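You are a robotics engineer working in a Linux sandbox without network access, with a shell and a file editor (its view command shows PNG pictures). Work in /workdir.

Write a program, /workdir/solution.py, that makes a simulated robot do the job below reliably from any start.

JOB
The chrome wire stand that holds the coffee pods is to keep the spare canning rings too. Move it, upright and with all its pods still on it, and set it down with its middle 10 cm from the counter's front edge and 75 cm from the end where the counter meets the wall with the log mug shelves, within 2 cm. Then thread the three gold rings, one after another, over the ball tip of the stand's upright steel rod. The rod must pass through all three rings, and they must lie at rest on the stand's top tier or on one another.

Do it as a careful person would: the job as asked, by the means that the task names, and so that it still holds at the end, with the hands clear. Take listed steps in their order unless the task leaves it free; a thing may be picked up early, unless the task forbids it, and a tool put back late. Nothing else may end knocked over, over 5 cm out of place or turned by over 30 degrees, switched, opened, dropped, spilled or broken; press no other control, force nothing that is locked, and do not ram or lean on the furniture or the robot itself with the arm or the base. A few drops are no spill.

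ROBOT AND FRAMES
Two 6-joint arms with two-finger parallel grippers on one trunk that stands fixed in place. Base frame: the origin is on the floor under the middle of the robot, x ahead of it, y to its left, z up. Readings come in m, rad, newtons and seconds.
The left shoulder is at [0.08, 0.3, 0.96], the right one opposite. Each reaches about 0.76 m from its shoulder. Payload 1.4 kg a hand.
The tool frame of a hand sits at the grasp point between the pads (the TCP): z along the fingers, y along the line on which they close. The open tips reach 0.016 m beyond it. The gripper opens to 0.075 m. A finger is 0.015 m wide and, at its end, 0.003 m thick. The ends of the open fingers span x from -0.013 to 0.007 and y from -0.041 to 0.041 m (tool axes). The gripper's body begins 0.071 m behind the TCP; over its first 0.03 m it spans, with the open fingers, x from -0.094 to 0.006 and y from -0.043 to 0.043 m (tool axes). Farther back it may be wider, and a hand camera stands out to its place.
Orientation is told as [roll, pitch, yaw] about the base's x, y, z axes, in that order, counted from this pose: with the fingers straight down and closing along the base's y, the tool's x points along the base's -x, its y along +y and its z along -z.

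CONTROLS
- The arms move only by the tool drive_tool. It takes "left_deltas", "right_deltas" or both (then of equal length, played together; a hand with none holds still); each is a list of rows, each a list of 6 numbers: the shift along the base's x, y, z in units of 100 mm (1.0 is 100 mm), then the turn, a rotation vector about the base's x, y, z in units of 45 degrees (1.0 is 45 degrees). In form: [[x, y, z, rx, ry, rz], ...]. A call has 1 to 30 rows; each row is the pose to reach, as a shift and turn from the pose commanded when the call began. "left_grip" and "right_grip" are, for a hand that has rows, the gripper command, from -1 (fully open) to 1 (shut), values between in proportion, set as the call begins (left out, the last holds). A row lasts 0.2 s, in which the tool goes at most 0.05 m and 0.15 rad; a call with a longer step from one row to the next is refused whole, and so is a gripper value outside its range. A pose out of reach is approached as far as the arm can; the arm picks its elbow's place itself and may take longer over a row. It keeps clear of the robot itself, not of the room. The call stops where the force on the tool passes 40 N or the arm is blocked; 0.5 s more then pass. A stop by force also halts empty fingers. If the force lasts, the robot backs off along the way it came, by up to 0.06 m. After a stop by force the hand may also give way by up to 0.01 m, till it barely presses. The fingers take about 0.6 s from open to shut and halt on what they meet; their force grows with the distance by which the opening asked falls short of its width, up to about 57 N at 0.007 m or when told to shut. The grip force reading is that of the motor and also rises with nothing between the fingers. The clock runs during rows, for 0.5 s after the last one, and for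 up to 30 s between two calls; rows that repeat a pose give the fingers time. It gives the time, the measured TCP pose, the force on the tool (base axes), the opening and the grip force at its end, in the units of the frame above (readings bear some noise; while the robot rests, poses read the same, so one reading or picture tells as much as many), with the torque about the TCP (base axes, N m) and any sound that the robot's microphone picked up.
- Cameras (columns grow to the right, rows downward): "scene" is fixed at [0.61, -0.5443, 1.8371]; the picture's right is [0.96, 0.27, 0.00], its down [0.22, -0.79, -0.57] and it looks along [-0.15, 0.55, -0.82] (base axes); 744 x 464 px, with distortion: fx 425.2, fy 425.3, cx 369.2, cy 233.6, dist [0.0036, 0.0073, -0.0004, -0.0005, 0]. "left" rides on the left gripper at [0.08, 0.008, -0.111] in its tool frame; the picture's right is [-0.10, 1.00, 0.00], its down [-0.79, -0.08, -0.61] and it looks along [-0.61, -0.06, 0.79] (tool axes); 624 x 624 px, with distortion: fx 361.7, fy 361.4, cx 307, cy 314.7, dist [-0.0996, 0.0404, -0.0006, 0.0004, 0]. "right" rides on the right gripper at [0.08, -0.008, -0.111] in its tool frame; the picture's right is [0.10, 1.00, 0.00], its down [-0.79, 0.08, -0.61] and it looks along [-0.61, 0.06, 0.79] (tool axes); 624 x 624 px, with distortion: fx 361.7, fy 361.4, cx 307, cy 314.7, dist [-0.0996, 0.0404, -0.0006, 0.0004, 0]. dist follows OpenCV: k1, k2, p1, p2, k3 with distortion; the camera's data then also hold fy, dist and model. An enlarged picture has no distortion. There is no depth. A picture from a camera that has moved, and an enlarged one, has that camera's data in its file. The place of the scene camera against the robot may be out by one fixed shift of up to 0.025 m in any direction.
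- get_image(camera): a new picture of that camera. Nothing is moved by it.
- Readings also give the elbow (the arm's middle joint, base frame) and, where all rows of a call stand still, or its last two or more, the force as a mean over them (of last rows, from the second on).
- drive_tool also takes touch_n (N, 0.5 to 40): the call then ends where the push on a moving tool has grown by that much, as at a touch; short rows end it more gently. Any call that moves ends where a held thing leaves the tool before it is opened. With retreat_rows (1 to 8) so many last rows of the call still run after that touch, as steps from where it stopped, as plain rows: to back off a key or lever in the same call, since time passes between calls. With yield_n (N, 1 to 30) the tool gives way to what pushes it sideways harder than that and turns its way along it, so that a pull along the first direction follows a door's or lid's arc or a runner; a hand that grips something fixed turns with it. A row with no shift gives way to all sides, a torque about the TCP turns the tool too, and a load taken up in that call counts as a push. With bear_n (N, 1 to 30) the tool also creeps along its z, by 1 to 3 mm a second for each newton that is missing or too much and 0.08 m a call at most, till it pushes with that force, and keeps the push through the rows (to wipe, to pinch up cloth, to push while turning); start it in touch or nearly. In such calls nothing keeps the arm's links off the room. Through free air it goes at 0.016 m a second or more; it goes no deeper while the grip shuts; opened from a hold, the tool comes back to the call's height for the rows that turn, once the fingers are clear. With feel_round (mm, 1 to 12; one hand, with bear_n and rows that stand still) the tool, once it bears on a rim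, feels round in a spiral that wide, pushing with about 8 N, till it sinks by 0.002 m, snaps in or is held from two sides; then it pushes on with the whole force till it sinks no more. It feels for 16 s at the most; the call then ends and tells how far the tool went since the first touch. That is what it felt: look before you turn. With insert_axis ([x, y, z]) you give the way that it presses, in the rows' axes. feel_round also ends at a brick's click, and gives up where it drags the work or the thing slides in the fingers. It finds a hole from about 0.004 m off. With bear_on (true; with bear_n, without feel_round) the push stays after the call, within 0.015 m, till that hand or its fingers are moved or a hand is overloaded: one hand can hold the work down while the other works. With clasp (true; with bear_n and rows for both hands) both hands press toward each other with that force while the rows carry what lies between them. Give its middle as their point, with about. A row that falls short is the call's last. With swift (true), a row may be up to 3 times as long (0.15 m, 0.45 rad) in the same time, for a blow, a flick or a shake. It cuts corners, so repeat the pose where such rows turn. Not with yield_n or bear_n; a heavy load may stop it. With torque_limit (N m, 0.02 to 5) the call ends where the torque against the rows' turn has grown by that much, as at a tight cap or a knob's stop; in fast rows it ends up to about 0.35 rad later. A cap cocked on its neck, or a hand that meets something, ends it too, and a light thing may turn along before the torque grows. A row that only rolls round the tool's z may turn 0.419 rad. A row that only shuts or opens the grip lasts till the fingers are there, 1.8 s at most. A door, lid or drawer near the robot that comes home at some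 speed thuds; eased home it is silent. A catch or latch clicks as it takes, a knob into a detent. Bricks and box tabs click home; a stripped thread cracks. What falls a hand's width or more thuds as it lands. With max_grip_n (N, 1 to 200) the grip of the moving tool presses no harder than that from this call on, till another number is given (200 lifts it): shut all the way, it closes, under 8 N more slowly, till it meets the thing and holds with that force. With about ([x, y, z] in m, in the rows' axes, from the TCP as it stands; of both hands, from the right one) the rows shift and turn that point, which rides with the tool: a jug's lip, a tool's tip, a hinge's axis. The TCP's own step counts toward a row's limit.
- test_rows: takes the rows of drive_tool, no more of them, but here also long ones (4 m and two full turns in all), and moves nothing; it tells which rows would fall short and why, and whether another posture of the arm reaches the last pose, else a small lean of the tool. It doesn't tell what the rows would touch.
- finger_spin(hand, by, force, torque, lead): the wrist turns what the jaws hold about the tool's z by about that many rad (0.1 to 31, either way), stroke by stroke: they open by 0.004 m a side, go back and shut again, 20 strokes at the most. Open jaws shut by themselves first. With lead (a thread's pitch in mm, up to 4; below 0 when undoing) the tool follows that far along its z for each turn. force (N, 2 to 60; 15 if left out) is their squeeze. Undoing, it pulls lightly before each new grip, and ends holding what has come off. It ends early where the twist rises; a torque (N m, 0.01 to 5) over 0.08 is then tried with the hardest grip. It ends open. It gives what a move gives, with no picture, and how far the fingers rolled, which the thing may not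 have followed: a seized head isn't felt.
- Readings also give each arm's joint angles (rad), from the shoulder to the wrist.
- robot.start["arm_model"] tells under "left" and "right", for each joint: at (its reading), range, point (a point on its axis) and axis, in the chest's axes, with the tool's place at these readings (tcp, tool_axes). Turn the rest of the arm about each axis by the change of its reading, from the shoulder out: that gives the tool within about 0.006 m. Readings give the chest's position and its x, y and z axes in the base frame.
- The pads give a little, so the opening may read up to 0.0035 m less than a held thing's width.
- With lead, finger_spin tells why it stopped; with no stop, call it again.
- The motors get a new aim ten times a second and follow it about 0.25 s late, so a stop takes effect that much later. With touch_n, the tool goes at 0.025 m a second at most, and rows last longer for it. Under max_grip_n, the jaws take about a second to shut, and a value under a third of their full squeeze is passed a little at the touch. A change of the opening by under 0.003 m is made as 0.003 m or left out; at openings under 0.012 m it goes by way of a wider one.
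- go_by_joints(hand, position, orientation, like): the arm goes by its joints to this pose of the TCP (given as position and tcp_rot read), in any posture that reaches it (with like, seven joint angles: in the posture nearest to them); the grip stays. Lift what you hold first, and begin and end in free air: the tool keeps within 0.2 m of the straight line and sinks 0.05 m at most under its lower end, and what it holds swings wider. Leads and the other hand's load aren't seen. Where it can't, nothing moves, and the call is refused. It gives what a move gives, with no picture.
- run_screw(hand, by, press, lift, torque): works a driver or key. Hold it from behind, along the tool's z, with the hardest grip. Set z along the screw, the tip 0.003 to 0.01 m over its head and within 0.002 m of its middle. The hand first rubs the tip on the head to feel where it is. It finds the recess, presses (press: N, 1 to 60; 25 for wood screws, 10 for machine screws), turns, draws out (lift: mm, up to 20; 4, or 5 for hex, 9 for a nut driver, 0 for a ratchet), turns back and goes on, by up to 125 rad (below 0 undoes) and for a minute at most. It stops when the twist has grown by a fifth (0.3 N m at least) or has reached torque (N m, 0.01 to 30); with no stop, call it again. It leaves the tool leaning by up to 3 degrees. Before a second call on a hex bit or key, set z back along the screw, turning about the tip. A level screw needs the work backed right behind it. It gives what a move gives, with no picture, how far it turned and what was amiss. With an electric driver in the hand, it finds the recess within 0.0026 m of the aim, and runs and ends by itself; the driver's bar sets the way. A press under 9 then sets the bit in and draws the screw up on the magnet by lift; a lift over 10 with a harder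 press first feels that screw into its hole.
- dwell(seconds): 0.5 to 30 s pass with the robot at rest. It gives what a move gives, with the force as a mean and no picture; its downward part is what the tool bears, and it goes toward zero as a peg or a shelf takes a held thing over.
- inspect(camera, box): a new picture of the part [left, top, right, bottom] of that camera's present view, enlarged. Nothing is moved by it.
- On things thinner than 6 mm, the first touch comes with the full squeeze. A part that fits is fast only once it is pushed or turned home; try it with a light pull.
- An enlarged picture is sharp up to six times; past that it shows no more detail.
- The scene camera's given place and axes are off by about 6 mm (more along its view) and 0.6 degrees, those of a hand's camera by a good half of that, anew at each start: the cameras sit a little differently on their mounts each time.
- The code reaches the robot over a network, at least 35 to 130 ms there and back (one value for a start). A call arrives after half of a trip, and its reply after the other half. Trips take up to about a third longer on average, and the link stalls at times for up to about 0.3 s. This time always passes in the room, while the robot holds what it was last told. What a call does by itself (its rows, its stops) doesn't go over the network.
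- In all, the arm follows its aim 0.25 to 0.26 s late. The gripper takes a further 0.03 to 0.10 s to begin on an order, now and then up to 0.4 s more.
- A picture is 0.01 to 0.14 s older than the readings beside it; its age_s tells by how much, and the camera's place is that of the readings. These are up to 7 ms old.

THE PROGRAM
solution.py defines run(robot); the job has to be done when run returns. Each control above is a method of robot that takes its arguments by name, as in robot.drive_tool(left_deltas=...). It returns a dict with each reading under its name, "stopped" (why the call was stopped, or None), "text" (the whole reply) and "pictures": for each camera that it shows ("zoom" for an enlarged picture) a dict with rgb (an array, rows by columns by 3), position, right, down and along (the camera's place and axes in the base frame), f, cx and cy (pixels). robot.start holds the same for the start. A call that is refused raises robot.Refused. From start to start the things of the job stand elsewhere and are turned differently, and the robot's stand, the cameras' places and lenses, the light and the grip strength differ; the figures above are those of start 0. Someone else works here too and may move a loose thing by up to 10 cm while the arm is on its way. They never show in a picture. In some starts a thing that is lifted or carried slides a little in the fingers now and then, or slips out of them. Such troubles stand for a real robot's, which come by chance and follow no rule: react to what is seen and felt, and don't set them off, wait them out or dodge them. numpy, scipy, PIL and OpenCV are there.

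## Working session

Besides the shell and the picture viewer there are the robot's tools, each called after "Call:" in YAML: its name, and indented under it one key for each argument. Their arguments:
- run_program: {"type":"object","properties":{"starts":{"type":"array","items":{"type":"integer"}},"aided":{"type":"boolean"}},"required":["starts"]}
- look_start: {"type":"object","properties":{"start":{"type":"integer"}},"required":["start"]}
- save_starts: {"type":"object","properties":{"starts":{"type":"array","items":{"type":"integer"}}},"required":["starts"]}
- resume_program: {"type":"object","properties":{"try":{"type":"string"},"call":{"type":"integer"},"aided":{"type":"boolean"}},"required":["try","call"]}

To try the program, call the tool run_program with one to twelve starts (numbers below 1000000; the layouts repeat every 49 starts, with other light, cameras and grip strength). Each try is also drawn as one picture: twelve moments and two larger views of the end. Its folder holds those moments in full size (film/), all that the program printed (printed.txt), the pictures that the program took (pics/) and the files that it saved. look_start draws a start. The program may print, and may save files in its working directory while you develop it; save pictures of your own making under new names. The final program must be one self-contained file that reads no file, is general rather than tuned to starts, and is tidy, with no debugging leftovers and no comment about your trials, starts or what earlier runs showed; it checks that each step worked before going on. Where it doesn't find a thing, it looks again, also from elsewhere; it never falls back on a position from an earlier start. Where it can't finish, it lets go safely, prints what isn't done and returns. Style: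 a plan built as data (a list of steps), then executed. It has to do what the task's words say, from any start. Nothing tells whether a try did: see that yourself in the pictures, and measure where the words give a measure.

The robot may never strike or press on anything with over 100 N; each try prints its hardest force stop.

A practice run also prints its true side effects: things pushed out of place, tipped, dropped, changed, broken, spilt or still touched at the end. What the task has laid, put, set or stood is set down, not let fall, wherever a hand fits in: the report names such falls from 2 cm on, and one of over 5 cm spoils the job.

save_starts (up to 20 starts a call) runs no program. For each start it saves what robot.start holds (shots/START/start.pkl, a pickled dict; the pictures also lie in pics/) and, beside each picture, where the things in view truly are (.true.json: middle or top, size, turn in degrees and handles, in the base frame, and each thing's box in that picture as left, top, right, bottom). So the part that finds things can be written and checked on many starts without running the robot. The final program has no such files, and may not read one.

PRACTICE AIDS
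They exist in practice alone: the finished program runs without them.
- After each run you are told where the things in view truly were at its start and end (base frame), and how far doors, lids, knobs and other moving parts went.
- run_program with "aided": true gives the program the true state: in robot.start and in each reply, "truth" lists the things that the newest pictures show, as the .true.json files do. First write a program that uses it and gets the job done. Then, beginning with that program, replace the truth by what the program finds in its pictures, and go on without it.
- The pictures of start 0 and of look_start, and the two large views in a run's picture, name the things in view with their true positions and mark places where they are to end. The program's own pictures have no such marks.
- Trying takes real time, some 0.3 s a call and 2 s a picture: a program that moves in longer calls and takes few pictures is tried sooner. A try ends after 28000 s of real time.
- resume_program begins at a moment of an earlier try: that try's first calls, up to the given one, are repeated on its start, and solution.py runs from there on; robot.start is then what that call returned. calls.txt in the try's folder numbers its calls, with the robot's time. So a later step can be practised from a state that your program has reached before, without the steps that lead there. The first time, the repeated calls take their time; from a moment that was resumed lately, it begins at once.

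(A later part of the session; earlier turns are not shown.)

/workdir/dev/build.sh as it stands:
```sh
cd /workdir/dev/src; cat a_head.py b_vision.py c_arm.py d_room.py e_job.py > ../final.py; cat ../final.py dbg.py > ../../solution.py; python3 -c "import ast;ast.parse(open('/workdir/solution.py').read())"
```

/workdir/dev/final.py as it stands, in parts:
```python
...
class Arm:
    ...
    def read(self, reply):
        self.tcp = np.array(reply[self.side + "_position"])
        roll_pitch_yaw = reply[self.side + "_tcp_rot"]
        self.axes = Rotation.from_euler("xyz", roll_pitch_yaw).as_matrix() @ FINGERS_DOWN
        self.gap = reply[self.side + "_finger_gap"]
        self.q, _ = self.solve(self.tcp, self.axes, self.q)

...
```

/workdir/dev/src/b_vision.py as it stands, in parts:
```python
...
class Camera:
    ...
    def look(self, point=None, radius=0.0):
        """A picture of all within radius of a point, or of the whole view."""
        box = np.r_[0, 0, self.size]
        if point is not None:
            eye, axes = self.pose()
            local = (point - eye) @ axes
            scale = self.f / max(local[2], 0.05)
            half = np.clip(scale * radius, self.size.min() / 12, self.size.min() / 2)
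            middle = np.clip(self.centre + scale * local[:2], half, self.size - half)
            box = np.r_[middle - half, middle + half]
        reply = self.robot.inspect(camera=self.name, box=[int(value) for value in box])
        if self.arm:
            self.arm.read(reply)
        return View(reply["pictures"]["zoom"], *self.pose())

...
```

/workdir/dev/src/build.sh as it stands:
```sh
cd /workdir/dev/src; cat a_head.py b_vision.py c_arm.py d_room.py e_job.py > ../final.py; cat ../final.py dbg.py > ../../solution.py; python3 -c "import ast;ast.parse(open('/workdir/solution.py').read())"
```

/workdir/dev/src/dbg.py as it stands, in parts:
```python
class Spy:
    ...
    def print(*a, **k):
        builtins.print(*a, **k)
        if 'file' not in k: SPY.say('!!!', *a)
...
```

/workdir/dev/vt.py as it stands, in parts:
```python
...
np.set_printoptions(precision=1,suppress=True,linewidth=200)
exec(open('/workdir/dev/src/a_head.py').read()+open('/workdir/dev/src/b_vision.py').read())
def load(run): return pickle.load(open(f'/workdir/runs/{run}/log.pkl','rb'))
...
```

```bash
cd /workdir; cat runs/009_start2/trace.txt; python3 - <<'E'
import pickle,numpy as np
from scipy.spatial.transform import Rotation as R
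L=pickle.load(open('runs/008_start2/log.pkl','rb'))
FD=np.diag([-1.,1,-1])
s=L[0]
def ax(p): return np.transpose([p['right'],p['down'],p['along']])
for e in L[1:]:
    c=e['cam']
    if c=='scene': continue
    A0=R.from_euler('xyz',s['state'][c+'_tcp_rot']).as_matrix()@FD; t0=np.array(s['state'][c+'_position'])
    eye=A0.T@(np.array(s['pics'][c]['position'])-t0); M=A0.T@ax(s['pics'][c])
    A=R.from_euler('xyz',e['state'][c+'_tcp_rot']).as_matrix()@FD; t=np.array(e['state'][c+'_position'])
    print(e['tag'],c,((t+A@eye-e['pic']['position'])*1000).round(1),np.degrees(R.from_matrix((A@M)@ax(e['pic']).T).as_rotvec()).round(2))
print({k:v for k,v in e['pic'].items() if k!='rgb'})
E
```

```text
[1] t=2.2 draw_back l n=8 [264 300 930] t15 y0 g75.0 F[ 4 -1  2]  
[2] t=4.4 draw_back r n=8 [ 260 -300  930] t15 y-0 g75.0 F[2 0 3]  
[3] PIC 1 scene see_stand<level_scene_camera [('pod s', [0.638, 0.305, 1.035], 0), ('canni', [0.531, 0.133, 0.917], 0), ('canni', [0.601, 0.017, 0.917], 0), ('canni', [0.587, -0.454, 0.917], 0)]
     stand 0.55 [625 310 904] d[ -25 -140   -6] lean[-0. -0.] err[-14   5  -6]
[4] PIC 2 scene see_stand<level_scene_camera 
     stand 0.59 [625 311 903] d[ 1  1 -1] lean[-0.1 -0.1] err[-13   6  -7]
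[5] PIC 3 scene level_scene_camera 
[6] PIC 4 scene see_rings<level_scene_camera 
     ring_ 0.59 [ 581 -451  909] d[ 1  4 -8] lean[0.4 0.2] err[-6  3 -8]
[7] PIC 5 scene see_rings<level_scene_camera 
     ring_ 0.68 [591  25 905] d[  1  15 -12] lean[-0.4 -0.4] err[-10   8 -12]
[8] PIC 6 scene see_rings<level_scene_camera 
     ring_ 0.68 [520 139 908] d[  0  14 -10] lean[-0.1 -0.1] err[-11   6  -9]
[9] PIC 7 scene see_corner<search 
[10] PIC 8 scene see_corner<search 
     WALL [437. 556. 910.] [ 0.009 -1.     0.   ] 0.59
[11] PIC 9 scene see_stand<find 
     stand 0.59 [624 310 912] d[-1 -1  9] lean[-0. -0.] err[-14   5   2]
     PODS 2
[12] t=11.0 line_up l n=10 [ 414  253 1113] t45 y16 g75.0 F[-6  3 -8]  
[13] PIC 10 left sight<line_up 
END calls 13 pics 11 cpu 4
look left [-0.3 -0.2 -0.2] [ 0.05 -0.03 -0.04]
pre left [-0.4 -0.4 -0.3] [0.12 0.08 0.07]
at left [-0.3 -0.1 -0.6] [0.13 0.03 0.02]
lifted left [-0.5 -0.  -0.3] [0.1  0.1  0.01]
down left [-0.   0.9  0.3] [-0.01 -0.09 -0.04]
look right [ 0.5 -0.1 -0.4] [ 0.13  0.   -0.09]
ringfar right [ 1.6 -0.4 -0.7] [ 0.07 -0.03 -0.02]
ringpre right [ 1.4  0.1 -0.2] [0.09 0.05 0.03]
ringat right [ 1.4 -0.6 -1. ] [ 0.07 -0.05 -0.01]
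held right [ 1.7 -0.2 -0.4] [ 0.08 -0.01 -0.09]
above right [ 0.9  0.3 -0.3] [ 0.12  0.03 -0.08]
through right [ 0.8  0.1 -0.9] [ 0.1   0.13 -0.03]
seated right [ 0.9 -0.7 -0.5] [ 0.06 -0.05 -0.04]
opened right [ 0.9  0.  -0.5] [ 0.13  0.03 -0.05]
clear right [ 0.7  0.  -0.7] [ 0.14 -0.04 -0.01]
check right [ 0.7  0.  -0.5] [ 0.09  0.04 -0.04]
ringfar left [-0.2  0.2 -0. ] [-0.03  0.09 -0.02]
ringpre left [-0.6  0.2  0. ] [ 0.03  0.04 -0.12]
ringat left [-0.5  0.2 -0.1] [0.09 0.06 0.01]
held left [-0.3  0.  -0.2] [ 0.01  0.03 -0.  ]
relay left [-0.3  0.4 -0. ] [ 0.02 -0.01 -0.01]
relayed left [-0.2  0.4 -0.1] [-0.02  0.02 -0.03]
ringfar right [-0.3 -0.3 -0.1] [ 0.08  0.08 -0.1 ]
ringpre right [-0.3 -0.3 -0.4] [ 0.11  0.06 -0.03]
ringat right [-0.1 -0.3 -0.5] [ 0.12  0.05 -0.02]
held right [-0.5 -0.3 -0.8] [ 0.23 -0.02  0.02]
above right [ 0.7 -0.6 -0.3] [0.13 0.06 0.01]
through right [ 0.6 -0.4 -0.2] [ 0.15 -0.07 -0.01]
seated right [ 0.5 -0.  -0.5] [ 0.1  -0.   -0.08]
opened right [ 0.5 -0.2 -0.4] [0.17 0.01 0.03]
clear right [ 0.4 -0.3 -0.9] [ 0.13 -0.05 -0.06]
check right [ 0.6 -0.2 -0.6] [0.13 0.03 0.05]
ringfar left [-0.1  0.1 -0.4] [0.02 0.   0.  ]
ringpre left [-0.2 -0.2  0.3] [ 0.08  0.05 -0.03]
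ringat left [-0.  -0.4 -0.2] [0.05 0.03 0.04]
held left [-0.1  0.2 -0.3] [ 0.03  0.04 -0.04]
relay left [-0.2 -0.2  0. ] [-0.01  0.09  0.05]
relayed left [-0.3 -0.   0. ] [0.04 0.04 0.02]
ringfar right [-0.3 -0.4 -0.6] [ 0.08  0.07 -0.04]
ringpre right [-0.2 -0.1 -0.3] [ 0.15  0.1  -0.02]
ringat right [-0.1 -0.5 -0.8] [ 0.13 -0.03 -0.08]
held right [-0.3 -0.8 -0.6] [ 0.14  0.03 -0.02]
above right [ 0.6  0.1 -1. ] [ 0.16 -0.03  0.  ]
through right [ 0.5 -0.2 -0.8] [ 0.14 -0.06 -0.02]
seated right [ 0.6  0.3 -0.5] [ 0.15 -0.06 -0.08]
opened right [ 0.3  0.  -0.4] [0.1  0.02 0.  ]
clear right [ 0.5  0.1 -0.5] [ 0.09  0.01 -0.07]
check right [ 0.6 -0.3 -0. ] [0.14 0.02 0.03]
{'position': array([ 0.4654, -0.8023,  1.6968]), 'right': array([0.9997, 0.0249, 0.    ]), 'down': array([ 0.0175, -0.7029, -0.711 ]), 'along': array([-0.0177,  0.7108, -0.7032]), 'f': 1661.3, 'cx': 202.5, 'cy': 200.7, 'age_s': 0.101}
```

```bash
cd /workdir; python3 - <<'E'
p='dev/src/b_vision.py'; s=open(p).read()
s=s.replace("""        if self.arm:
            self.arm.read(reply)
""","")
open(p,'w').write(s)
E
sh dev/build.sh
```

```text
(no output)
```

Call:
run_program:
  starts: [2]
  aided: true

```text
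start 2: the program ran to its end; ended at 663 s after 478 calls; force stops 0; side effects: none; picture: runs/010_start2/film.png
truly, at the start (base frame, m): pod stand middle [0.638, 0.305, 1.035], turned 94.0 degrees; canning ring middle [0.531, 0.133, 0.917], turned 158.0 degrees; canning ring middle [0.601, 0.017, 0.917], turned 168.0 degrees; canning ring middle [0.587, -0.454, 0.917], turned -52.0 degrees; coffee pod middle [0.604, 0.334, 0.94], turned 94.0 degrees; coffee pod middle [0.609, 0.271, 0.94], turned 94.0 degrees; coffee pod middle [0.667, 0.339, 0.94], turned 94.0 degrees; coffee pod middle [0.672, 0.276, 0.94], turned 94.0 degrees; coffee cabinet right drawer middle [0.667, -0.274, 0.742], slid to 0.0 (shut 0.0, open 0.384); coffee cabinet left drawer middle [0.667, 0.242, 0.742], slid to 0.0 (shut 0.0, open 0.384); back door lever middle [0.298, 0.631, 0.98], turned to -0.0 degrees (shut 0.0, open 45.0); creamer canister middle [0.715, 0.03, 1.035], turned -25.0 degrees
truly, at the end (base frame, m): pod stand middle [0.548, -0.199, 1.035], turned 43.0 degrees; canning ring middle [0.548, -0.011, 0.917], turned 84.0 degrees; canning ring middle [0.557, -0.183, 1.086], turned 141.0 degrees; canning ring middle [0.553, -0.191, 1.101], turned -19.0 degrees; coffee pod middle [0.503, -0.198, 0.94], turned 43.0 degrees; coffee pod middle [0.547, -0.244, 0.94], turned 43.0 degrees; coffee pod middle [0.549, -0.154, 0.94], turned 43.0 degrees; back door lever middle [0.298, 0.631, 0.98], turned to -0.0 degrees (shut 0.0, open 45.0); coffee pod middle [0.593, -0.199, 0.94], turned 43.0 degrees; red door curtain middle [0.005, 0.472, 1.195], turned to 0.0 degrees (shut 0.0, open 80.0); back door middle [-0.015, 0.631, 0.861], turned to 0.0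 degrees (shut 0.0, open 100.0)
truly, parts that move: coffee cabinet right drawer slides from 0 (shut) to 384 (open) mm: 0 at the start, 0 to 0 on the way, 0 at the end; coffee cabinet left drawer slides from 0 (shut) to 384 (open) mm: 0 at the start, 0 to 0 on the way, 0 at the end; back door lever turns from 0 (shut) to 45 (open) degrees: -0 at the start, -0 to -0 on the way, -0 at the end; red door curtain turns from 0 (shut) to 80 (open) degrees: 0 at the start, 0 to 0 on the way, 0 at the end; back door turns from 0 (shut) to 100 (open) degrees: 0 at the start, 0 to 0 on the way, 0 at the end; coffee maker lid turns from 0 (shut) to 75 (open) degrees: 54.9 at the start, 54.9 to 54.9 on the way, 54.9 at the end; pod coffee maker small cup button slides from 0 (shut) to 3 (open) mm: -0 at the start, -0 to -0 on the way, -0 at the end; pendant light switch turns from -25 (shut) to 25 (open) degrees: 25 at the start, 25 to 25 on the way, 25 at the end
thread ring 1: the right hand does not see the thing where it was
thread ring 1: the ring has not gone down over the rod
thread ring 2: the right hand does not see the thing where it was
thread ring 3: the right hand does not see the thing where it was
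thread ring 3: the right hand does not see the thing where it was
thread ring 3: the right hand does not see the thing where it was
thread ring 3: the right hand does not see the thing where it was
thread ring 3: the right hand does not see the thing where it was
thread ring 3: the right hand does not see the thing where it was
thread ring 3: the right hand does not see the thing where it was
thread ring 3: the right hand does not see the thing where it was
Not done: thread ring 3; leave the stand at its new place
```

```bash
cd /workdir; head -230 runs/010_start2/trace.txt | cut -c1-190
```

```text
[1] t=2.2 draw_back l n=8 [264 300 930] t15 y0 g75.0 F[ 4 -1  2]  
[2] t=4.3 draw_back r n=8 [ 260 -300  930] t15 y-0 g75.0 F[3 0 3]  
[3] PIC 1 scene see_stand<level_scene_camera [('pod s', [0.638, 0.305, 1.035], 0), ('canni', [0.531, 0.133, 0.917], 0), ('canni', [0.601, 0.017, 0.917], 0), ('canni', [0.587, -0.454, 0.917],
     stand 0.55 [625 310 904] d[ -25 -140   -6] lean[-0. -0.] err[-14   5  -6]
[4] PIC 2 scene see_stand<level_scene_camera 
     stand 0.59 [625 311 903] d[ 1  1 -1] lean[-0.1 -0.1] err[-13   5  -7]
[5] PIC 3 scene level_scene_camera 
[6] PIC 4 scene see_rings<level_scene_camera 
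     ring_ 0.59 [ 581 -451  909] d[ 1  4 -8] lean[0.4 0.2] err[-6  3 -8]
[7] PIC 5 scene see_rings<level_scene_camera 
     ring_ 0.68 [591  25 905] d[  1  15 -12] lean[-0.4 -0.4] err[-10   8 -12]
[8] PIC 6 scene see_rings<level_scene_camera 
     ring_ 0.68 [520 139 908] d[  0  14 -10] lean[-0.1 -0.1] err[-11   6  -9]
[9] PIC 7 scene see_corner<search 
[10] PIC 8 scene see_corner<search 
     WALL [437. 556. 910.] [ 0.009 -1.     0.   ] 0.6
[11] PIC 9 scene see_stand<find 
     stand 0.59 [624 310 912] d[-1 -1  9] lean[-0. -0.] err[-14   5   2]
     PODS 2
[12] t=10.8 line_up l n=10 [ 416  252 1114] t45 y16 g75.0 F[-5  3 -6]  
[13] PIC 10 left sight<line_up 
     stand 0.49 [649 313 913] d[25  0  3] lean[-0.3 -2.1] err[11  3  3]
[14] PIC 11 scene see_stand<line_up 
     stand 0.58 [624 310 911] d[ 0 -2  1] lean[-0.  0.] err[-14   5   1]
[15] t=15.1 withdraw l n=12 [263 300 929] t16 y-1 g75.0 F[2 2 4]  
[16] PIC 12 scene see_stand<find 
     stand 0.58 [648 303 911] d[ 0 -2  1] lean[ 0. -0.] err[10 -2  1]
     PODS 2
[17] PIC 13 scene see_stand<find 
     stand 0.58 [648 303 911] d[ 0 -2  1] lean[ 0. -0.] err[10 -2  1]
     PODS 2
[18] PIC 14 scene find<search 
     canis 0.76 [727  28 917] d[ 27 -22   7] lean[0. 0.] err
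[19] PIC 15 scene see_rings<find 
     ring_ 0.61 [ 603 -458  918] d[-2 -3  1] lean[0.6 0.1] err[16 -4  1]
[20] PIC 16 scene see_rings<find 
     ring_ 0.69 [542 133 915] d[ 2  8 -2] lean[-0.2 -0.2] err[11  0 -2]
[21] PIC 17 scene see_rings<find 
     ring_ 0.68 [614  16 916] d[ 4  6 -2] lean[-0.1 -0.1] err[13 -1 -1]
[22] t=19.2 take_stand l n=3 [262 300 928] t16 y-1 g75.0 F[0 1 2]  
[23] t=21.9 take_stand l n=11 [ 455  266 1114] t46 y10 g75.0 F[-6  2 -7]  
[24] PIC 18 left sight<take_stand 
     stand 0.53 [647 304 909] d[-2 -1 -1] lean[ 0.4 -0. ] err[10 -1 -1]
[25] t=24.8 take_stand l n=8 [ 530  282 1112] t85 y12 g75.0 F[0 0 3]  
[26] PIC 19 left sight<take_stand 
     stand 0.55 [645 304 915] d[-3  0  5] lean[0.  0.5] err[7 1 5]
[27] t=26.4 take_stand l n=2 [ 585  294 1118] t85 y12 g75.0 F[-6 -1 -1]  
[28] PIC 20 left sight<take_stand 
     stand 0.57 [646 306 911] d[ 1 -1  1] lean[-0.2 -0.1] err[7 0 1]
[29] t=28.5 take_stand l n=5 [ 644  304 1119] t85 y12 g75.0 F[-7  0 -2]  
[30] PIC 21 left sight<take_stand 
     stand 0.55 [645 305 911] d[ 0 -1  1] lean[0.4 0.2] err[8 0 1]
[31] t=30.8 take_stand l n=3 [ 644  305 1117] t85 y12 g7.0 F[-4  0  0]  
[32] t=32.5 carry_stand l n=5 [ 645  306 1151] t85 y12 g7.0 F[ -2  -1 -10]  
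[33] PIC 22 scene see_held_stand<carry_stand [('pod s', [0.641, 0.304, 1.067], 2)]
     stand 0.54 [647 299 944] d[ 1 -5  2] lean[1.7 0.8] err[10 -3  2]
[34] t=35.9 carry_stand l n=11 [ 544  210 1145] t86 y-5 g7.0 F[ 8 -1 -1]  
[35] PIC 23 scene see_held_stand<carry_stand [('pod s', [0.541, 0.211, 1.061], 0)]
     stand 0.59 [550 207 938] d[1 4 0] lean[0.4 0.1] err[10 -4  2]
[36] t=41.7 carry_stand l n=22 [ 547  -93 1146] t87 y-33 g7.0 F[ 1 -1 -4]  
[37] PIC 24 scene see_held_stand<carry_stand [('pod s', [0.544, -0.092, 1.059], 0)]
     stand 0.58 [556 -95 936] d[ 5  6 -4] lean[ 0.4 -0.3] err[13 -3  2]
[38] t=44.7 carry_stand l n=9 [ 548 -196 1150] t87 y-38 g7.0 F[-12  13 -12]  
[39] PIC 25 scene see_held_stand<place_stand [('pod s', [0.547, -0.195, 1.061], 1)]
     stand 0.59 [ 559 -198  937] d[ 3  3 -3] lean[0.5 0.4] err[14 -2  1]
[40] t=46.7 lower_stand l n=4 [ 549 -199 1126] t87 y-39 g7.0 F[ 8 -8 -1]  
[41] t=48.5 lower_stand l n=6 [ 547 -200 1123] t88 y-39 g7.0 F[-3  5 -2]  
[42] PIC 26 scene see_held_stand<place_stand [('pod s', [0.547, -0.198, 1.036], 0)]
     stand 0.58 [ 562 -200  910] d[1 2 1] lean[-0.2  0.3] err[15 -1 -1]
[43] t=51.1 place_stand l n=3 [ 548 -199 1122] t88 y-39 g75.0 F[-1  0  0]  
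[44] t=56.9 withdraw l n=25 [261 301 936] t15 y-0 g75.0 F[ 2 -2  2]  
[45] PIC 27 scene see_corner<move_stand [('pod s', [0.548, -0.199, 1.035], 0)]
[46] PIC 28 scene see_corner<move_stand 
     WALL [460. 550. 910.] [ 0.009 -1.     0.   ] 0.89
[47] PIC 29 scene see_stand<find 
     stand 0.63 [ 562 -199  909] d[ 0  1 -1] lean[ 0.1 -0.1] err[14 -1 -1]
     PODS 4
[48] PIC 30 scene see_stand<find 
     stand 0.63 [ 562 -199  909] d[ 0  1 -1] lean[ 0.1 -0.1] err[14 -1 -1]
     PODS 4
[49] PIC 31 scene find<search 
     canis 0.75 [725  23 921] d[ 25 -27  11] lean[0. 0.] err
[50] PIC 32 scene see_rings<find 
     ring_ 0.61 [ 603 -458  919] d[-2 -3  1] lean[0.6 0.1] err[16 -4  2]
[51] PIC 33 scene see_rings<find 
     ring_ 0.69 [542 133 915] d[ 2  8 -2] lean[-0.2 -0.2] err[11  0 -2]
[52] PIC 34 scene see_rings<find 
     ring_ 0.24 [753  83 889] d[ 23  18 -29] lean[ 0.2 -2. ] err[152  66 -28]
[53] PIC 35 scene see_rings<find 
     ring_ 0.43 [614  16 916] d[-1  6 -1] lean[ 0.2 -0.2] err[13 -1 -1]
[54] t=62.9 take_ring r n=3 [ 259 -299  929] t15 y-0 g40.0 F[1 1 0]  
[55] t=67.7 take_ring r n=21 [591  40 970] t46 y33 g40.0 F[-10  -7  -3]  
[56] PIC 36 right sight<take_ring 
     ring_ 0.29 [611  30 941] d[-3 15 23] lean[6.5 2.9] err[10 13 24]
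!!! thread ring 1: the right hand does not see the thing where it was
[57] t=72.9 withdraw r n=21 [ 259 -301  930] t15 y0 g40.0 F[ 3 -1  3]  
[58] PIC 37 scene see_stand<find 
     stand 0.63 [ 562 -200  909] d[ 0  1 -1] lean[ 0.1 -0.1] err[14 -1 -1]
     PODS 4
[59] PIC 38 scene find<search 
     canis 0.75 [725  23 921] d[ 25 -27  11] lean[0. 0.] err
[60] PIC 39 scene see_rings<find 
     ring_ 0.61 [ 603 -458  918] d[-2 -3  1] lean[0.6 0.1] err[16 -4  1]
[61] PIC 40 scene see_rings<find 
     ring_ 0.70 [542 133 915] d[ 2  8 -2] lean[-0.2 -0.2] err[11  0 -2]
[62] PIC 41 scene see_rings<find 
     ring_ 0.24 [753  83 889] d[ 23  18 -29] lean[ 0.2 -2. ] err[152  66 -28]
[63] PIC 42 scene see_rings<find 
     ring_ 0.43 [614  16 916] d[-1  6 -1] lean[ 0.3 -0.2] err[13 -1 -1]
[64] t=77.8 take_ring r n=3 [ 258 -300  929] t15 y0 g40.0 F[ 0 -2  1]  
[65] t=82.5 take_ring r n=21 [589  41 970] t46 y33 g40.0 F[-4 -4 -2]  
[66] PIC 43 right sight<take_ring 
     ring_ 0.66 [607  27 944] d[-6 12 27] lean[-2.8 -5.3] err[ 6 10 27]
[67] t=84.1 take_ring r n=2 [581  48 971] t50 y32 g40.0 F[12  7  4]  
[68] t=84.9 take_ring r n=1 [582  49 976] t51 y33 g40.0 F[9 7 3]  
[69] PIC 44 right sight<take_ring 
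     ring_ 0.66 [597  18 900] d[ -8  -7 -17] lean[2.3 1.4] err[ -4   1 -17]
[70] t=86.4 take_ring r n=2 [572  41 956] t47 y32 g40.0 F[4 3 1]  
[71] t=87.2 take_ring r n=1 [575  44 959] t48 y33 g40.0 F[-6 -4 -2]  
[72] PIC 45 right sight<take_ring 
     ring_ 0.65 [600  18 916] d[ 0 -1 -1] lean[0.1 0. ] err[-1  1 -1]
[73] t=89.1 take_ring r n=4 [574  42 937] t48 y32 g40.0 F[8 5 4]  
[74] t=90.9 take_ring r n=3 [574  42 936] t48 y32 g5.6 F[3 3 1]  
[75] t=92.1 take_ring r n=3 [574  42 973] t48 y33 g5.6 F[1 0 0]  
[76] PIC 46 right see_held_ring<take_ring [('canni', [0.597, 0.014, 0.954], 1)]
     ring_ 0.43 [593  14 954] d[-7 -5  1] lean[-0.2  0.5] err[-4  0  0]
     ring_ 0.43 [592  14 954] d[-7 -5  1] lean[-0.2  0.6] err[-5  0  0]
[77] t=94.0 thread r n=3 [556 -13 965] t47 y30 g5.6 F[10  7  2]  
[78] PIC 47 right see_held_ring<thread [('canni', [0.576, -0.042, 0.945], 1)]
     ring_ 0.50 [576 -41 946] d[ 3  1 -1] lean[-0.1  0.7] err[0 1 1]
     ring_ 0.54 [608 -39 952] d[35  3  5] lean[4.1 5.5] err[32  3  7]
[79] t=99.0 thread r n=17 [ 546 -172 1214] t60 y16 g5.6 F[6 2 8]  
[80] PIC 48 right see_held_ring<thread [('canni', [0.562, -0.201, 1.196], 12)]
     ring_ 0.48 [ 561 -203 1196] d[1 0 0] lean[-11.2  -2.7] err[-1 -2  0]
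     ring_ 0.44 [ 558 -210 1191] d[-3 -6 -6] lean[-0.5  0. ] err[-4 -9 -5]
[81] PIC 49 right sight<thread [('canni', [0.562, -0.201, 1.193], 12)]
     stand 0.43 [ 553 -201  912] d[-9  0  2] lean[0. 0.] err[ 5 -2  2]
[82] t=102.4 thread r n=6 [ 539 -169 1210] t59 y16 g5.6 F[10  2  8]  
[83] t=103.2 thread r n=1 [ 538 -169 1210] t59 y16 g5.6 F[-1 -1 -3]  
[84] t=104.0 thread r n=1 [ 536 -170 1224] t61 y16 g5.6 F[-1 -1 -2]  
[85] PIC 50 right see_held_ring<thread [('canni', [0.552, -0.201, 1.207], 13)]
     ring_ 0.49 [ 551 -201 1204] d[0 0 0] lean[-12.6  -2.8] err[-1  0 -3]
     ring_ 0.44 [ 615 -212 1215] d[ 64 -11  11] lean[-3.1  1.7] err[ 63 -11   8]
[86] PIC 51 right sight<thread 
     stand 0.37 [ 548 -199  907] d[-5  1 -3] lean[0. 0.] err[ 0  0 -3]
[87] t=109.4 thread r n=15 [ 535 -167 1122] t47 y15 g5.6 F[9 3 7]  
[88] PIC 52 right see_held_ring<thread [('canni', [0.548, -0.2, 1.104], 0)]
     ring_ 0.35 [ 542 -200 1104] d[-6  0  1] lean[0.9 1. ] err[-6  0  0]
     ring_ 0.48 [ 538 -216 1100] d[ -9 -16  -3] lean[12.6  5.4] err[-10 -16  -4]
[89] PIC 53 right sight<thread 
     stand 0.46 [ 547 -200  910] d[-1 -1  0] lean[-0.   0.7] err[-1  0  0]
!!! thread ring 1: the ring has not gone down over the rod
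[90] t=112.9 lay_ring r n=7 [ 544 -150 1104] t50 y15 g5.6 F[6 1 5]  
[91] t=114.3 lay_ring r n=3 [ 543 -150 1103] t50 y15 g19.6 F[2 0 0]  
[92] t=116.7 lay_ring r n=9 [ 492 -162 1140] t50 y15 g19.6 F[6 1 7]  
[93] t=120.5 withdraw r n=16 [ 261 -301  937] t17 y-1 g19.6 F[1 0 3]  
[94] PIC 54 scene see_stand<find [('canni', [0.557, -0.183, 1.086], 0)]
     stand 0.61 [ 562 -200  910] d[15 -2  0] lean[-0.  -0.1] err[14 -1  0]
     PODS 4
[95] PIC 55 scene find<search 
     canis 0.75 [725  23 922] d[ 25 -27  12] lean[0. 0.] err
[96] PIC 56 scene see_rings<find 
     ring_ 0.60 [ 604 -458  918] d[-1 -3  1] lean[0.6 0.1] err[17 -4  1]
[97] PIC 57 scene see_rings<find 
     ring_ 0.70 [542 133 916] d[ 2  8 -2] lean[-0.2 -0.2] err[11  0 -1]
[98] PIC 58 scene see_rings<find 
     ring_ 0.24 [753  83 889] d[ 23  18 -29] lean[ 0.2 -2. ] err[222 -50 -28]
[99] t=124.8 search l n=4 [ 299  301 1026] t24 y-0 g75.0 F[-4  0 -5]  
[100] t=126.8 search l n=7 [ 268  155 1125] t26 y-35 g75.0 F[-2  3 -6]  
[101] PIC 59 scene find<search 
     canis 0.75 [725  23 921] d[ 25 -27  11] lean[0. 0.] err
[102] PIC 60 scene see_rings<find 
     ring_ 0.60 [ 603 -458  918] d[-2 -3  1] lean[0.6 0.1] err[16 -4  1]
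[103] PIC 61 scene see_rings<find 
     ring_ 0.69 [542 133 915] d[ 2  8 -2] lean[-0.2 -0.2] err[11  0 -2]
[104] PIC 62 scene see_rings<find 
     ring_ 0.24 [753  83 889] d[ 23  18 -29] lean[ 0.1 -1.9] err[222 -50 -28]
[105] PIC 63 left find<search 
[106] PIC 64 left see_rings<find 
     ring_ 0.61 [541 125 909] d[16 -5 -8] lean[-0.1  0.1] err[10 -8 -8]
[107] PIC 65 left see_rings<find 
     ring_ 0.23 [843 126 930] d[13 -9 12] lean[17.7 -0.3] err[312  -7  13]
[108] t=132.5 search l n=7 [ 309  300 1123] t26 y-0 g75.0 F[-3  0 -5]  
[109] PIC 66 scene find<search 
     canis 0.75 [725  22 922] d[ 25 -28  12] lean[0. 0.] err
[110] PIC 67 scene see_rings<find 
     ring_ 0.61 [ 603 -458  918] d[-2 -3  1] lean[0.6 0.1] err[16 -4  1]
[111] PIC 68 scene see_rings<find 
     ring_ 0.70 [542 133 915] d[ 2  8 -2] lean[-0.2 -0.2] err[11  0 -2]
[112] PIC 69 scene see_rings<find 
     ring_ 0.24 [753  83 889] d[ 23  18 -29] lean[ 0.1 -2. ] err[222 -50 -28]
[113] PIC 70 left find<search 
[114] PIC 71 left see_rings<find 
     ring_ 0.62 [539 133 906] d[ 14  -7 -12] lean[ 0.1 -0.6] err[  8   0 -11]
[115] t=137.3 search l n=5 [ 288  382 1130] t26 y20 g74.0 F[  0 -14   0]  
[116] PIC 72 scene find<search 
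     canis 0.75 [725  23 921] d[ 25 -27  11] lean[0. 0.] err
[117] PIC 73 scene see_rings<find 
     ring_ 0.61 [ 603 -458  918] d[-2 -3  1] lean[0.7 0.1] err[16 -4  1]
[118] PIC 74 scene see_rings<find 
     ring_ 0.69 [542 133 916] d[ 2  8 -2] lean[-0.2 -0.2] err[11  0 -1]
[119] PIC 75 scene see_rings<find 
     ring_ 0.24 [753  83 888] d[ 23  18 -29] lean[ 0.1 -2. ] err[222 -50 -29]
[120] PIC 76 left find<search 
[121] PIC 77 left see_rings<find 
     ring_ 0.60 [539 146 897] d[ 29 -14 -20] lean[ 0.6 -1.6] err[  8  13 -20]
[122] PIC 78 left see_rings<find 
     ring_ 0.28 [716  42 905] d[-29   2 -12] lean[ 7.6 -1.2] err[185 -91 -12]
[123] PIC 79 left see_rings<find 
     ring_ 0.18 [799 126 885] d[  4 -39 -33] lean[12.5  3.1] err[268  -7 -32]
[124] t=144.2 search l n=10 [261 301 936] t15 y-0 g75.0 F[ 1 -1  2]  
[125] t=145.6 search r n=4 [ 301 -297 1026] t27 y-1 g19.6 F[-3  0 -4]  
[126] t=147.6 search r n=7 [ 269 -445 1128] t27 y-36 g19.6 F[-1  2 -5]  
[127] PIC 80 scene find<search 
     canis 0.75 [725  22 922] d[ 25 -28  12] lean[0. 0.] err
[128] PIC 81 scene see_rings<find 
     ring_ 0.60 [ 604 -458  918] d[-1 -3  1] lean[0.6 0.1] err[17 -4  1]
[129] PIC 82 scene see_rings<find 
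     ring_ 0.70 [542 133 916] d[ 2  8 -2] lean[-0.2 -0.2] err[11  0 -1]
[130] PIC 83 scene see_rings<find 
     ring_ 0.25 [754  84 892] d[ 19  19 -26] lean[0.5 0.7] err[223 -49 -25]
[131] PIC 84 right find<search 
[132] PIC 85 right see_rings<find 
     ring_ 0.62 [ 586 -463  910] d[16 -3 -7] lean[0.7 0.9] err[-1 -9 -7]
[133] t=152.6 search r n=7 [ 312 -300 1126] t26 y-1 g19.6 F[-2 -1 -2]  
[134] PIC 86 scene find<search 
     canis 0.75 [725  23 921] d[ 25 -27  11] lean[0. 0.] err
[135] PIC 87 scene see_rings<find 
     ring_ 0.60 [ 604 -458  918] d[-1 -3  1] lean[0.6 0.1] err[17 -4  1]
[136] PIC 88 scene see_rings<find 
```

```bash
cd /workdir; grep -v -e 'scene see_rings' -e 'scene find' -e canis -e PODS runs/010_start2/trace.txt | sed -n '200,420p' | grep -v -e 'ring_ 0.6[01] \[ 60' -e 'ring_ 0.2. \[75' -e 'ring_ 0.[67]. \[542' | cut -c1-170
```

```text
[158] t=179.8 take_ring r n=17 [ 586 -485  973] t48 y-19 g40.0 F[ 4 -2  2]  
[159] PIC 104 right sight<take_ring 
     ring_ 0.62 [ 585 -461  919] d[-18  -3   1] lean[0.2 1. ] err[-2 -7  2]
[160] t=181.3 take_ring r n=2 [ 566 -488  950] t47 y-19 g40.0 F[ 7 -1  0]  
[161] t=182.1 take_ring r n=1 [ 566 -487  954] t47 y-19 g40.0 F[-3  1 -3]  
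[162] PIC 105 right sight<take_ring 
     ring_ 0.61 [ 586 -461  919] d[ 0 -1  1] lean[-0.1 -0.1] err[-1 -7  2]
[163] t=184.1 take_ring r n=4 [ 568 -490  935] t48 y-19 g40.0 F[1 1 2]  
[164] t=185.7 take_ring r n=3 [ 568 -489  935] t48 y-19 g4.8 F[-2  1  0]  
[165] t=186.8 take_ring r n=3 [ 567 -488  962] t47 y-19 g4.6 F[-1 -1 -5]  
[166] PIC 106 right see_held_ring<take_ring [('canni', [0.581, -0.451, 0.943], 1)]
     ring_ 0.59 [ 581 -457  944] d[-4  1  0] lean[ 0.1 -0.5] err[ 0 -6  1]
     ring_ 0.50 [ 592 -456  952] d[7 2 8] lean[ 6.5 -0.3] err[11 -5  9]
[167] t=189.6 thread r n=7 [ 625 -376  969] t47 y-8 g4.6 F[-12   1  -4]  
[168] PIC 107 right see_held_ring<thread [('canni', [0.633, -0.34, 0.953], 1)]
     ring_ 0.59 [ 633 -343  951] d[0 0 0] lean[ 0.3 -0.6] err[ 0 -3 -2]
     ring_ 0.58 [ 633 -343  951] d[0 0 0] lean[ 0.3 -0.6] err[ 0 -3 -2]
[169] t=194.3 thread r n=17 [ 560 -233 1210] t59 y7 g4.6 F[4 0 4]  
[170] PIC 108 right see_held_ring<thread [('canni', [0.562, -0.199, 1.192], 11)]
     ring_ 0.41 [ 561 -199 1192] d[0 0 0] lean[-10.6  -1.9] err[-1  0  0]
     ring_ 0.30 [ 547 -191 1187] d[-14   8  -5] lean[ 1.7 -1.7] err[-15   8  -5]
[171] PIC 109 right sight<thread [('canni', [0.562, -0.199, 1.191], 11)]
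     stand 0.36 [ 575 -185  901] d[13 15 -9] lean[0. 0.] err[27 14 -9]
[172] t=197.6 thread r n=6 [ 576 -219 1204] t60 y7 g4.6 F[-9 -2 -8]  
[173] t=198.4 thread r n=1 [ 572 -220 1194] t58 y8 g4.6 F[8 1 6]  
[174] t=199.3 thread r n=1 [ 575 -220 1206] t60 y7 g4.6 F[-10  -2  -8]  
[175] PIC 110 right see_held_ring<thread [('canni', [0.576, -0.185, 1.19], 13)]
     ring_ 0.40 [ 577 -185 1198] d[0 0 0] lean[-11.7  -2.2] err[1 0 8]
     ring_ 0.40 [ 576 -185 1198] d[0 0 0] lean[-11.7  -2.2] err[0 0 8]
[176] PIC 111 right sight<thread [('canni', [0.576, -0.185, 1.191], 13)]
     stand 0.31 [ 573 -186  905] d[-1 -1 -5] lean[0. 0.] err[25 13 -5]
!!! thread ring 2: the right hand does not see the thing where it was
[177] t=206.4 put_ring_aside r n=23 [560 -40 944] t47 y31 g4.6 F[6 3 3]  
[178] t=208.0 lay_ring r n=5 [565 -38 935] t50 y31 g4.6 F[3 0 6]  
[179] t=209.4 lay_ring r n=3 [566 -39 935] t50 y31 g19.6 F[2 0 5]  
[180] t=211.8 lay_ring r n=9 [523 -65 970] t50 y30 g19.6 F[4 2 0]  
[181] t=217.4 withdraw r n=25 [ 260 -301  928] t17 y-1 g19.6 F[-2  1  2]  
[182] PIC 112 scene see_stand<find [('canni', [0.553, -0.009, 0.917], 0)]
     stand 0.61 [ 562 -200  910] d[-13 -15   0] lean[ 0.  -0.2] err[14 -1  0]
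     ring_ 0.25 [560 -19 931] d[-5  1 13] lean[ 0.4 -1.5] err[  7 -10  14]
[187] t=221.9 search l n=4 [ 300  300 1028] t25 y-0 g75.0 F[-3  1 -4]  
[188] t=223.9 search l n=7 [ 267  158 1127] t26 y-35 g75.0 F[-2  3 -6]  
     ring_ 0.24 [560 -19 930] d[-5  1 13] lean[ 0.4 -1.5] err[  7 -10  13]
[193] PIC 121 left find<search 
[194] PIC 122 left see_rings<find 
     ring_ 0.63 [541 125 908] d[16 -5 -9] lean[-0.1  0.1] err[10 -8 -9]
[195] PIC 123 left see_rings<find 
     ring_ 0.66 [561 -18 909] d[16 -8 -9] lean[-0.   0.1] err[ 8 -9 -8]
[196] t=230.7 search l n=11 [260 298 938] t15 y-0 g75.0 F[ 0 -2  2]  
[197] t=232.5 take_ring r n=3 [ 259 -301  925] t17 y-1 g39.6 F[-2  0  0]  
[198] t=236.9 take_ring r n=19 [523  15 967] t48 y34 g39.6 F[-10  -7  -3]  
[199] PIC 124 right sight<take_ring 
     ring_ 0.71 [549  -5 925] d[0 6 8] lean[ 0.8 -1.3] err[-4  4  8]
[200] t=238.2 take_ring r n=1 [525  18 961] t48 y34 g39.6 F[-4 -2  0]  
[201] t=239.0 take_ring r n=1 [524  19 958] t47 y34 g39.6 F[-2 -2  2]  
[202] PIC 125 right sight<take_ring 
     ring_ 0.70 [549  -6 918] d[0 0 0] lean[0.  0.1] err[-4  3  1]
[203] t=240.9 take_ring r n=4 [525  17 935] t48 y34 g39.6 F[1 0 4]  
[204] t=242.4 take_ring r n=3 [525  17 935] t48 y34 g5.6 F[-1  0  2]  
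[205] t=243.6 take_ring r n=3 [523  17 962] t47 y34 g5.6 F[-3 -2 -4]  
[206] PIC 126 right see_held_ring<take_ring [('canni', [0.548, -0.012, 0.943], 1)]
     ring_ 0.61 [546 -10 945] d[-2 -2  0] lean[-0.6  0.8] err[-2  2  2]
     ring_ 0.46 [592   3 945] d[44 10  0] lean[4.8 9.3] err[44 15  2]
[207] t=245.4 thread r n=3 [550 -14 969] t48 y30 g5.6 F[-4 -2 -1]  
[208] PIC 127 right see_held_ring<thread [('canni', [0.573, -0.042, 0.952], 1)]
     ring_ 0.52 [572 -42 952] d[0 0 0] lean[-0.8  1. ] err[-1  0  0]
     ring_ 0.47 [628 -27 950] d[56 15 -2] lean[5.7 8.1] err[55 15 -2]
[209] t=250.5 thread r n=17 [ 548 -169 1208] t59 y16 g5.6 F[1 1 1]  
[210] PIC 128 right see_held_ring<thread [('canni', [0.564, -0.198, 1.19], 12)]
     ring_ 0.47 [ 563 -201 1191] d[0 0 0] lean[-11.1  -2.4] err[-1 -3  1]
     ring_ 0.42 [ 563 -209 1185] d[ 0 -8 -6] lean[-0.5  1.2] err[ -1 -11  -5]
[211] PIC 129 right sight<thread 
     stand 0.37 [ 553 -201  910] d[-9 -1  0] lean[0. 0.] err[ 5 -2  0]
[212] t=254.0 thread r n=6 [ 539 -169 1208] t57 y16 g5.6 F[9 0 8]  
[213] t=254.8 thread r n=1 [ 536 -170 1211] t57 y16 g5.6 F[6 0 6]  
[214] PIC 130 right see_held_ring<thread [('canni', [0.552, -0.201, 1.193], 10)]
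     ring_ 0.51 [ 552 -201 1194] d[0 0 0] lean[-9.5 -2. ] err[0 0 1]
     ring_ 0.47 [ 553 -208 1189] d[ 1 -7 -5] lean[1.4 1.8] err[ 1 -7 -4]
[215] PIC 131 right sight<thread 
     stand 0.44 [ 551 -198  910] d[-2  2  0] lean[0. 0.] err[3 1 0]
[216] t=259.5 thread r n=12 [ 538 -166 1140] t48 y15 g5.6 F[7 3 7]  
[217] PIC 132 right see_held_ring<thread [('canni', [0.553, -0.199, 1.124], 1)]
     ring_ 0.44 [ 552 -199 1122] d[0 0 0] lean[-1.   0.6] err[-1  0 -2]
     ring_ 0.38 [ 544 -223 1119] d[ -8 -24  -3] lean[12.4 10.1] err[ -9 -24  -5]
[218] PIC 133 right sight<thread [('canni', [0.552, -0.199, 1.121], 0)]
     stand 0.51 [ 549 -199  912] d[-3 -1  2] lean[-0.2  0.5] err[0 1 2]
[219] t=263.0 lay_ring r n=6 [ 538 -158 1118] t47 y15 g5.6 F[ 0 -1 -1]  
[220] t=264.4 lay_ring r n=3 [ 538 -159 1118] t47 y15 g19.6 F[3 1 2]  
[221] t=266.8 lay_ring r n=9 [ 490 -173 1156] t47 y15 g19.6 F[8 2 8]  
[222] t=268.4 look_at_stack r n=3 [ 490 -173 1155] t47 y15 g75.0 F[2 0 1]  
[223] t=269.8 look_at_stack r n=4 [ 410 -227 1168] t44 y12 g75.0 F[5 3 6]  
[224] PIC 134 right sight<look_at_stack [('canni', [0.553, -0.191, 1.101], 0)]
     stand 0.60 [ 547 -199  906] d[ 0 -1 -4] lean[ 0.2 -0. ] err[ 0  0 -4]
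[225] PIC 135 right look_at_stack<thread 
     ring_ 0.62 [ 552 -191 1100] d[0 0 5] lean[0.1 0.2] err[-1  0 -1]
[226] t=274.4 withdraw r n=13 [ 260 -303  935] t17 y-1 g75.0 F[2 0 3]  
[227] PIC 136 scene see_stand<find 
     stand 0.59 [ 562 -200  910] d[14 -1  0] lean[-0.1 -0.3] err[14 -1  0]
[230] t=278.1 take_ring r n=3 [ 260 -303  934] t17 y-1 g40.0 F[1 2 1]  
[231] t=283.1 take_ring r n=22 [514 153 975] t48 y45 g40.0 F[-3 -4  0]  
[232] PIC 139 right sight<take_ring 
     ring_ 0.60 [536 147 946] d[-6 16 29] lean[-2.2 -3. ] err[ 5 14 29]
[233] t=284.6 take_ring r n=2 [506 164 974] t50 y45 g40.0 F[10 10  4]  
[234] t=285.4 take_ring r n=1 [508 165 980] t51 y45 g40.0 F[10 10  2]  
[235] t=286.1 take_ring r n=1 [504 162 983] t50 y45 g40.0 F[ 2  2 -1]  
[236] PIC 140 right sight<take_ring 
     ring_ 0.68 [526 136 895] d[ -9 -10 -22] lean[2.3 2. ] err[ -5   3 -22]
[237] t=287.7 take_ring r n=2 [500 156 955] t47 y44 g40.0 F[8 8 4]  
[238] t=288.4 take_ring r n=1 [498 157 966] t48 y45 g40.0 F[8 7 1]  
[239] t=289.2 take_ring r n=1 [500 156 954] t47 y44 g40.0 F[4 5 1]  
[240] PIC 141 right sight<take_ring 
     ring_ 0.62 [530 137 917] d[ 1 -1 -1] lean[-0.1  0. ] err[-1  4  0]
[241] t=290.5 take_ring r n=1 [501 155 965] t48 y45 g40.0 F[-3 -2 -1]  
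[242] t=291.3 take_ring r n=1 [501 156 958] t48 y44 g40.0 F[-2 -1  0]  
[243] PIC 142 right sight<take_ring 
     ring_ 0.61 [530 136 917] d[ 0 -1 -1] lean[0.1 0. ] err[-1  3  0]
[244] t=293.4 take_ring r n=4 [500 155 939] t49 y45 g40.0 F[ 9 10  3]  
[245] t=294.1 take_ring r n=1 [501 154 938] t48 y45 g40.0 F[-12 -12  -3]  
[246] t=295.5 take_ring r n=3 [501 154 939] t48 y44 g4.4 F[-3 -3  0]  
[247] t=296.6 take_ring r n=3 [502 155 972] t48 y44 g4.4 F[-11 -10  -3]  
[248] PIC 143 right see_held_ring<take_ring [('canni', [0.532, 0.131, 0.952], 1)]
     ring_ 0.53 [531 134 952] d[ 0 -2  0] lean[-1.4 -0.6] err[-1  3  0]
     ring_ 0.40 [559 144 953] d[28  8  1] lean[8.7 8.7] err[27 13  1]
[249] t=299.9 thread r n=9 [550 -14 965] t47 y30 g4.4 F[ 1  1 -1]  
[250] PIC 144 right see_held_ring<thread [('canni', [0.574, -0.042, 0.946], 1)]
     ring_ 0.53 [573 -41 944] d[0 0 0] lean[-1.1  0.1] err[-1  1 -2]
     ring_ 0.53 [573 -41 944] d[0 0 0] lean[-1.   0.1] err[-1  1 -2]
[251] t=304.8 thread r n=17 [ 544 -169 1210] t59 y16 g4.4 F[4 2 6]  
[252] PIC 145 right see_held_ring<thread [('canni', [0.562, -0.198, 1.193], 13)]
     ring_ 0.52 [ 561 -200 1191] d[0 0 0] lean[-11.7  -2.5] err[-1 -2 -2]
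     ring_ 0.52 [ 561 -200 1191] d[0 0 0] lean[-11.6  -2.5] err[-1 -2 -2]
[253] PIC 146 right sight<thread 
     stand 0.25 [ 551 -201  907] d[-11  -2  -3] lean[0. 0.] err[ 3 -2 -3]
!!! thread ring 3: the right hand does not see the thing where it was
[254] t=311.9 put_ring_aside r n=23 [522  19 962] t48 y31 g4.4 F[1 1 2]  
[255] t=313.7 lay_ring r n=6 [521  18 938] t47 y31 g4.4 F[0 0 2]  
[256] t=315.1 lay_ring r n=3 [521  17 935] t47 y31 g20.4 F[-2 -1  1]  
[257] t=317.5 lay_ring r n=9 [478  -9 973] t47 y31 g20.4 F[5 3 1]  
[258] t=321.7 withdraw r n=18 [ 262 -302  939] t17 y-1 g20.4 F[-1  2  0]  
[259] PIC 147 scene see_stand<find [('canni', [0.545, -0.012, 0.917], 0)]
     stand 0.58 [ 562 -200  910] d[0 0 0] lean[ 0.1 -0.3] err[14 -1  0]
     ring_ 0.33 [558 -13 917] d[-2  2 -1] lean[-0.2 -0.2] err[13 -1  0]
[263] t=325.7 search l n=4 [ 300  300 1024] t25 y-0 g75.0 F[-5  1 -5]  
[264] t=328.0 search l n=7 [ 265  154 1127] t26 y-36 g75.0 F[0 0 0]  
     ring_ 0.34 [558 -13 916] d[-2  2 -2] lean[-0.  -0.6] err[13 -1 -1]
[268] PIC 154 left find<search 
[269] PIC 155 left see_rings<find 
     ring_ 0.64 [553 -21 911] d[ 8 -6 -7] lean[-0.1  0.3] err[ 8 -9 -6]
[270] t=333.6 search l n=11 [260 298 936] t15 y-0 g75.0 F[-3  2  0]  
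[271] t=335.3 take_ring r n=3 [ 262 -303  938] t17 y-2 g40.4 F[2 0 1]  
[272] t=339.7 take_ring r n=19 [520   8 977] t48 y34 g40.4 F[2 0 1]  
[273] PIC 156 right sight<take_ring 
[274] t=341.3 take_ring r n=2 [517  13 959] t48 y33 g40.4 F[1 0 2]  
[275] PIC 157 right sight<take_ring 
[276] t=343.3 take_ring r n=4 [516  16 935] t48 y34 g40.4 F[-4 -3  0]  
[277] t=344.7 take_ring r n=3 [516  17 935] t48 y34 g5.6 F[-2 -2  2]  
[278] t=345.9 take_ring r n=3 [515  15 964] t47 y33 g5.6 F[ 5  3 -1]  
[279] PIC 158 right see_held_ring<take_ring [('canni', [0.541, -0.016, 0.945], 1)]
     ring_ 0.62 [538 -12 946] d[-3 -3  0] lean[-0.8  1.1] err[-3  4  1]
     ring_ 0.51 [591   4 946] d[50 13  0] lean[ 3.6 11.3] err[50 20  1]
[280] t=347.9 thread r n=3 [549 -15 964] t47 y30 g5.4 F[-8 -3 -3]  
[281] PIC 159 right see_held_ring<thread [('canni', [0.571, -0.043, 0.947], 1)]
     ring_ 0.50 [569 -42 947] d[-2  0  1] lean[-0.4  0.2] err[-2  1  0]
     ring_ 0.50 [606 -37 951] d[36  5  4] lean[4.3 6.3] err[35  6  4]
[282] t=353.2 thread r n=17 [ 551 -170 1209] t59 y16 g5.4 F[7 1 6]  
[283] PIC 160 right see_held_ring<thread [('canni', [0.567, -0.199, 1.191], 12)]
     ring_ 0.48 [ 566 -201 1193] d[ 2 -1 -1] lean[-11.3  -2.1] err[-1 -2  2]
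     ring_ 0.43 [ 566 -209 1187] d[ 1 -9 -6] lean[-0.6  1.1] err[ -1 -10  -4]
[284] PIC 161 right sight<thread 
     stand 0.26 [ 553 -200  910] d[-9 -1  0] lean[0. 0.] err[ 5 -1  0]
!!! thread ring 3: the right hand does not see the thing where it was
[285] t=360.7 put_ring_aside r n=23 [524  17 950] t47 y31 g5.4 F[-4 -3 -2]  
[286] t=362.1 lay_ring r n=4 [525  19 936] t48 y31 g5.4 F[2 2 3]  
[287] t=363.5 lay_ring r n=3 [525  19 936] t48 y31 g20.4 F[2 0 2]  
[288] t=365.9 lay_ring r n=9 [483  -8 973] t48 y31 g20.4 F[5 3 2]  
[289] t=370.1 withdraw r n=18 [ 260 -302  935] t17 y-1 g20.4 F[-3  1  0]  
[290] PIC 162 scene see_stand<find [('canni', [0.549, -0.012, 0.917], 0)]
     stand 0.59 [ 562 -200  910] d[0 0 0] lean[ 0.  -0.3] err[14 -1  0]
     ring_ 0.31 [563  -7 910] d[ 3  8 -8] lean[-0.5 -0.4] err[14  5 -7]
[294] t=374.2 search l n=4 [ 299  303 1024] t24 y-0 g75.0 F[ 0  0 -1]  
[295] t=376.2 search l n=7 [ 268  154 1126] t26 y-35 g75.0 F[-3  2 -6]  
     ring_ 0.31 [563  -7 910] d[ 3  8 -8] lean[-0.6 -0.4] err[14  5 -7]
[299] PIC 169 left find<search 
[300] PIC 170 left see_rings<find 
     ring_ 0.70 [558 -20 910] d[ 18 -10  -8] lean[-0.1  0.2] err[ 9 -8 -7]
[301] t=381.9 search l n=11 [259 298 934] t15 y-1 g75.0 F[1 0 3]  
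[302] t=383.6 take_ring r n=3 [ 260 -302  934] t17 y-1 g40.4 F[1 1 2]  
[303] t=388.1 take_ring r n=19 [523  12 975] t48 y33 g40.4 F[3 2 2]  
[304] PIC 171 right sight<take_ring 
     ring_ 0.72 [547 -10 918] d[0 3 0] lean[-0.  -0.1] err[-2  2  1]
[305] t=389.6 take_ring r n=2 [522  13 957] t48 y34 g40.4 F[-4 -3  0]  
[306] PIC 172 right sight<take_ring 
     ring_ 0.69 [546  -8 917] d[-1  1 -1] lean[-0.   0.1] err[-3  4  0]
[307] t=391.5 take_ring r n=4 [522  14 935] t48 y33 g40.4 F[1 0 6]  
[308] t=392.9 take_ring r n=3 [523  14 935] t48 y33 g6.2 F[0 0 3]  
[309] t=394.1 take_ring r n=3 [523  12 963] t47 y33 g6.2 F[ 0  0 -2]  
[310] PIC 173 right see_held_ring<take_ring [('canni', [0.547, -0.018, 0.945], 2)]
     ring_ 0.59 [545 -15 946] d[-3 -3  0] lean[-0.7  1.7] err[-2  3  1]
     ring_ 0.45 [593   3 946] d[45 15  0] lean[ 3.8 11.6] err[46 21  1]
[311] t=396.0 thread r n=2 [550 -13 970] t48 y30 g6.2 F[-1  1  1]  
[312] PIC 174 right see_held_ring<thread [('canni', [0.571, -0.041, 0.953], 1)]
     ring_ 0.55 [570 -41 952] d[0 0 0] lean[-0.8  1.4] err[-1  0 -1]
     ring_ 0.48 [630 -25 950] d[59 15 -3] lean[5.6 7.7] err[59 16 -3]
[313] t=401.2 thread r n=17 [ 548 -168 1210] t60 y16 g6.2 F[-3 -1 -3]  
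[314] PIC 175 right see_held_ring<thread [('canni', [0.564, -0.2, 1.193], 12)]
     ring_ 0.50 [ 564 -199 1194] d[1 0 0] lean[-11.5  -1.8] err[0 1 1]
     ring_ 0.48 [ 560 -206 1183] d[ -3  -7 -11] lean[ 7.8 -2.5] err[ -4  -6 -10]
[315] PIC 176 right sight<thread [('canni', [0.564, -0.199, 1.193], 12)]
     stand 0.26 [ 551 -198  910] d[-11   1   0] lean[0. 0.] err[3 1 0]
!!! thread ring 3: the right hand does not see the thing where it was
```

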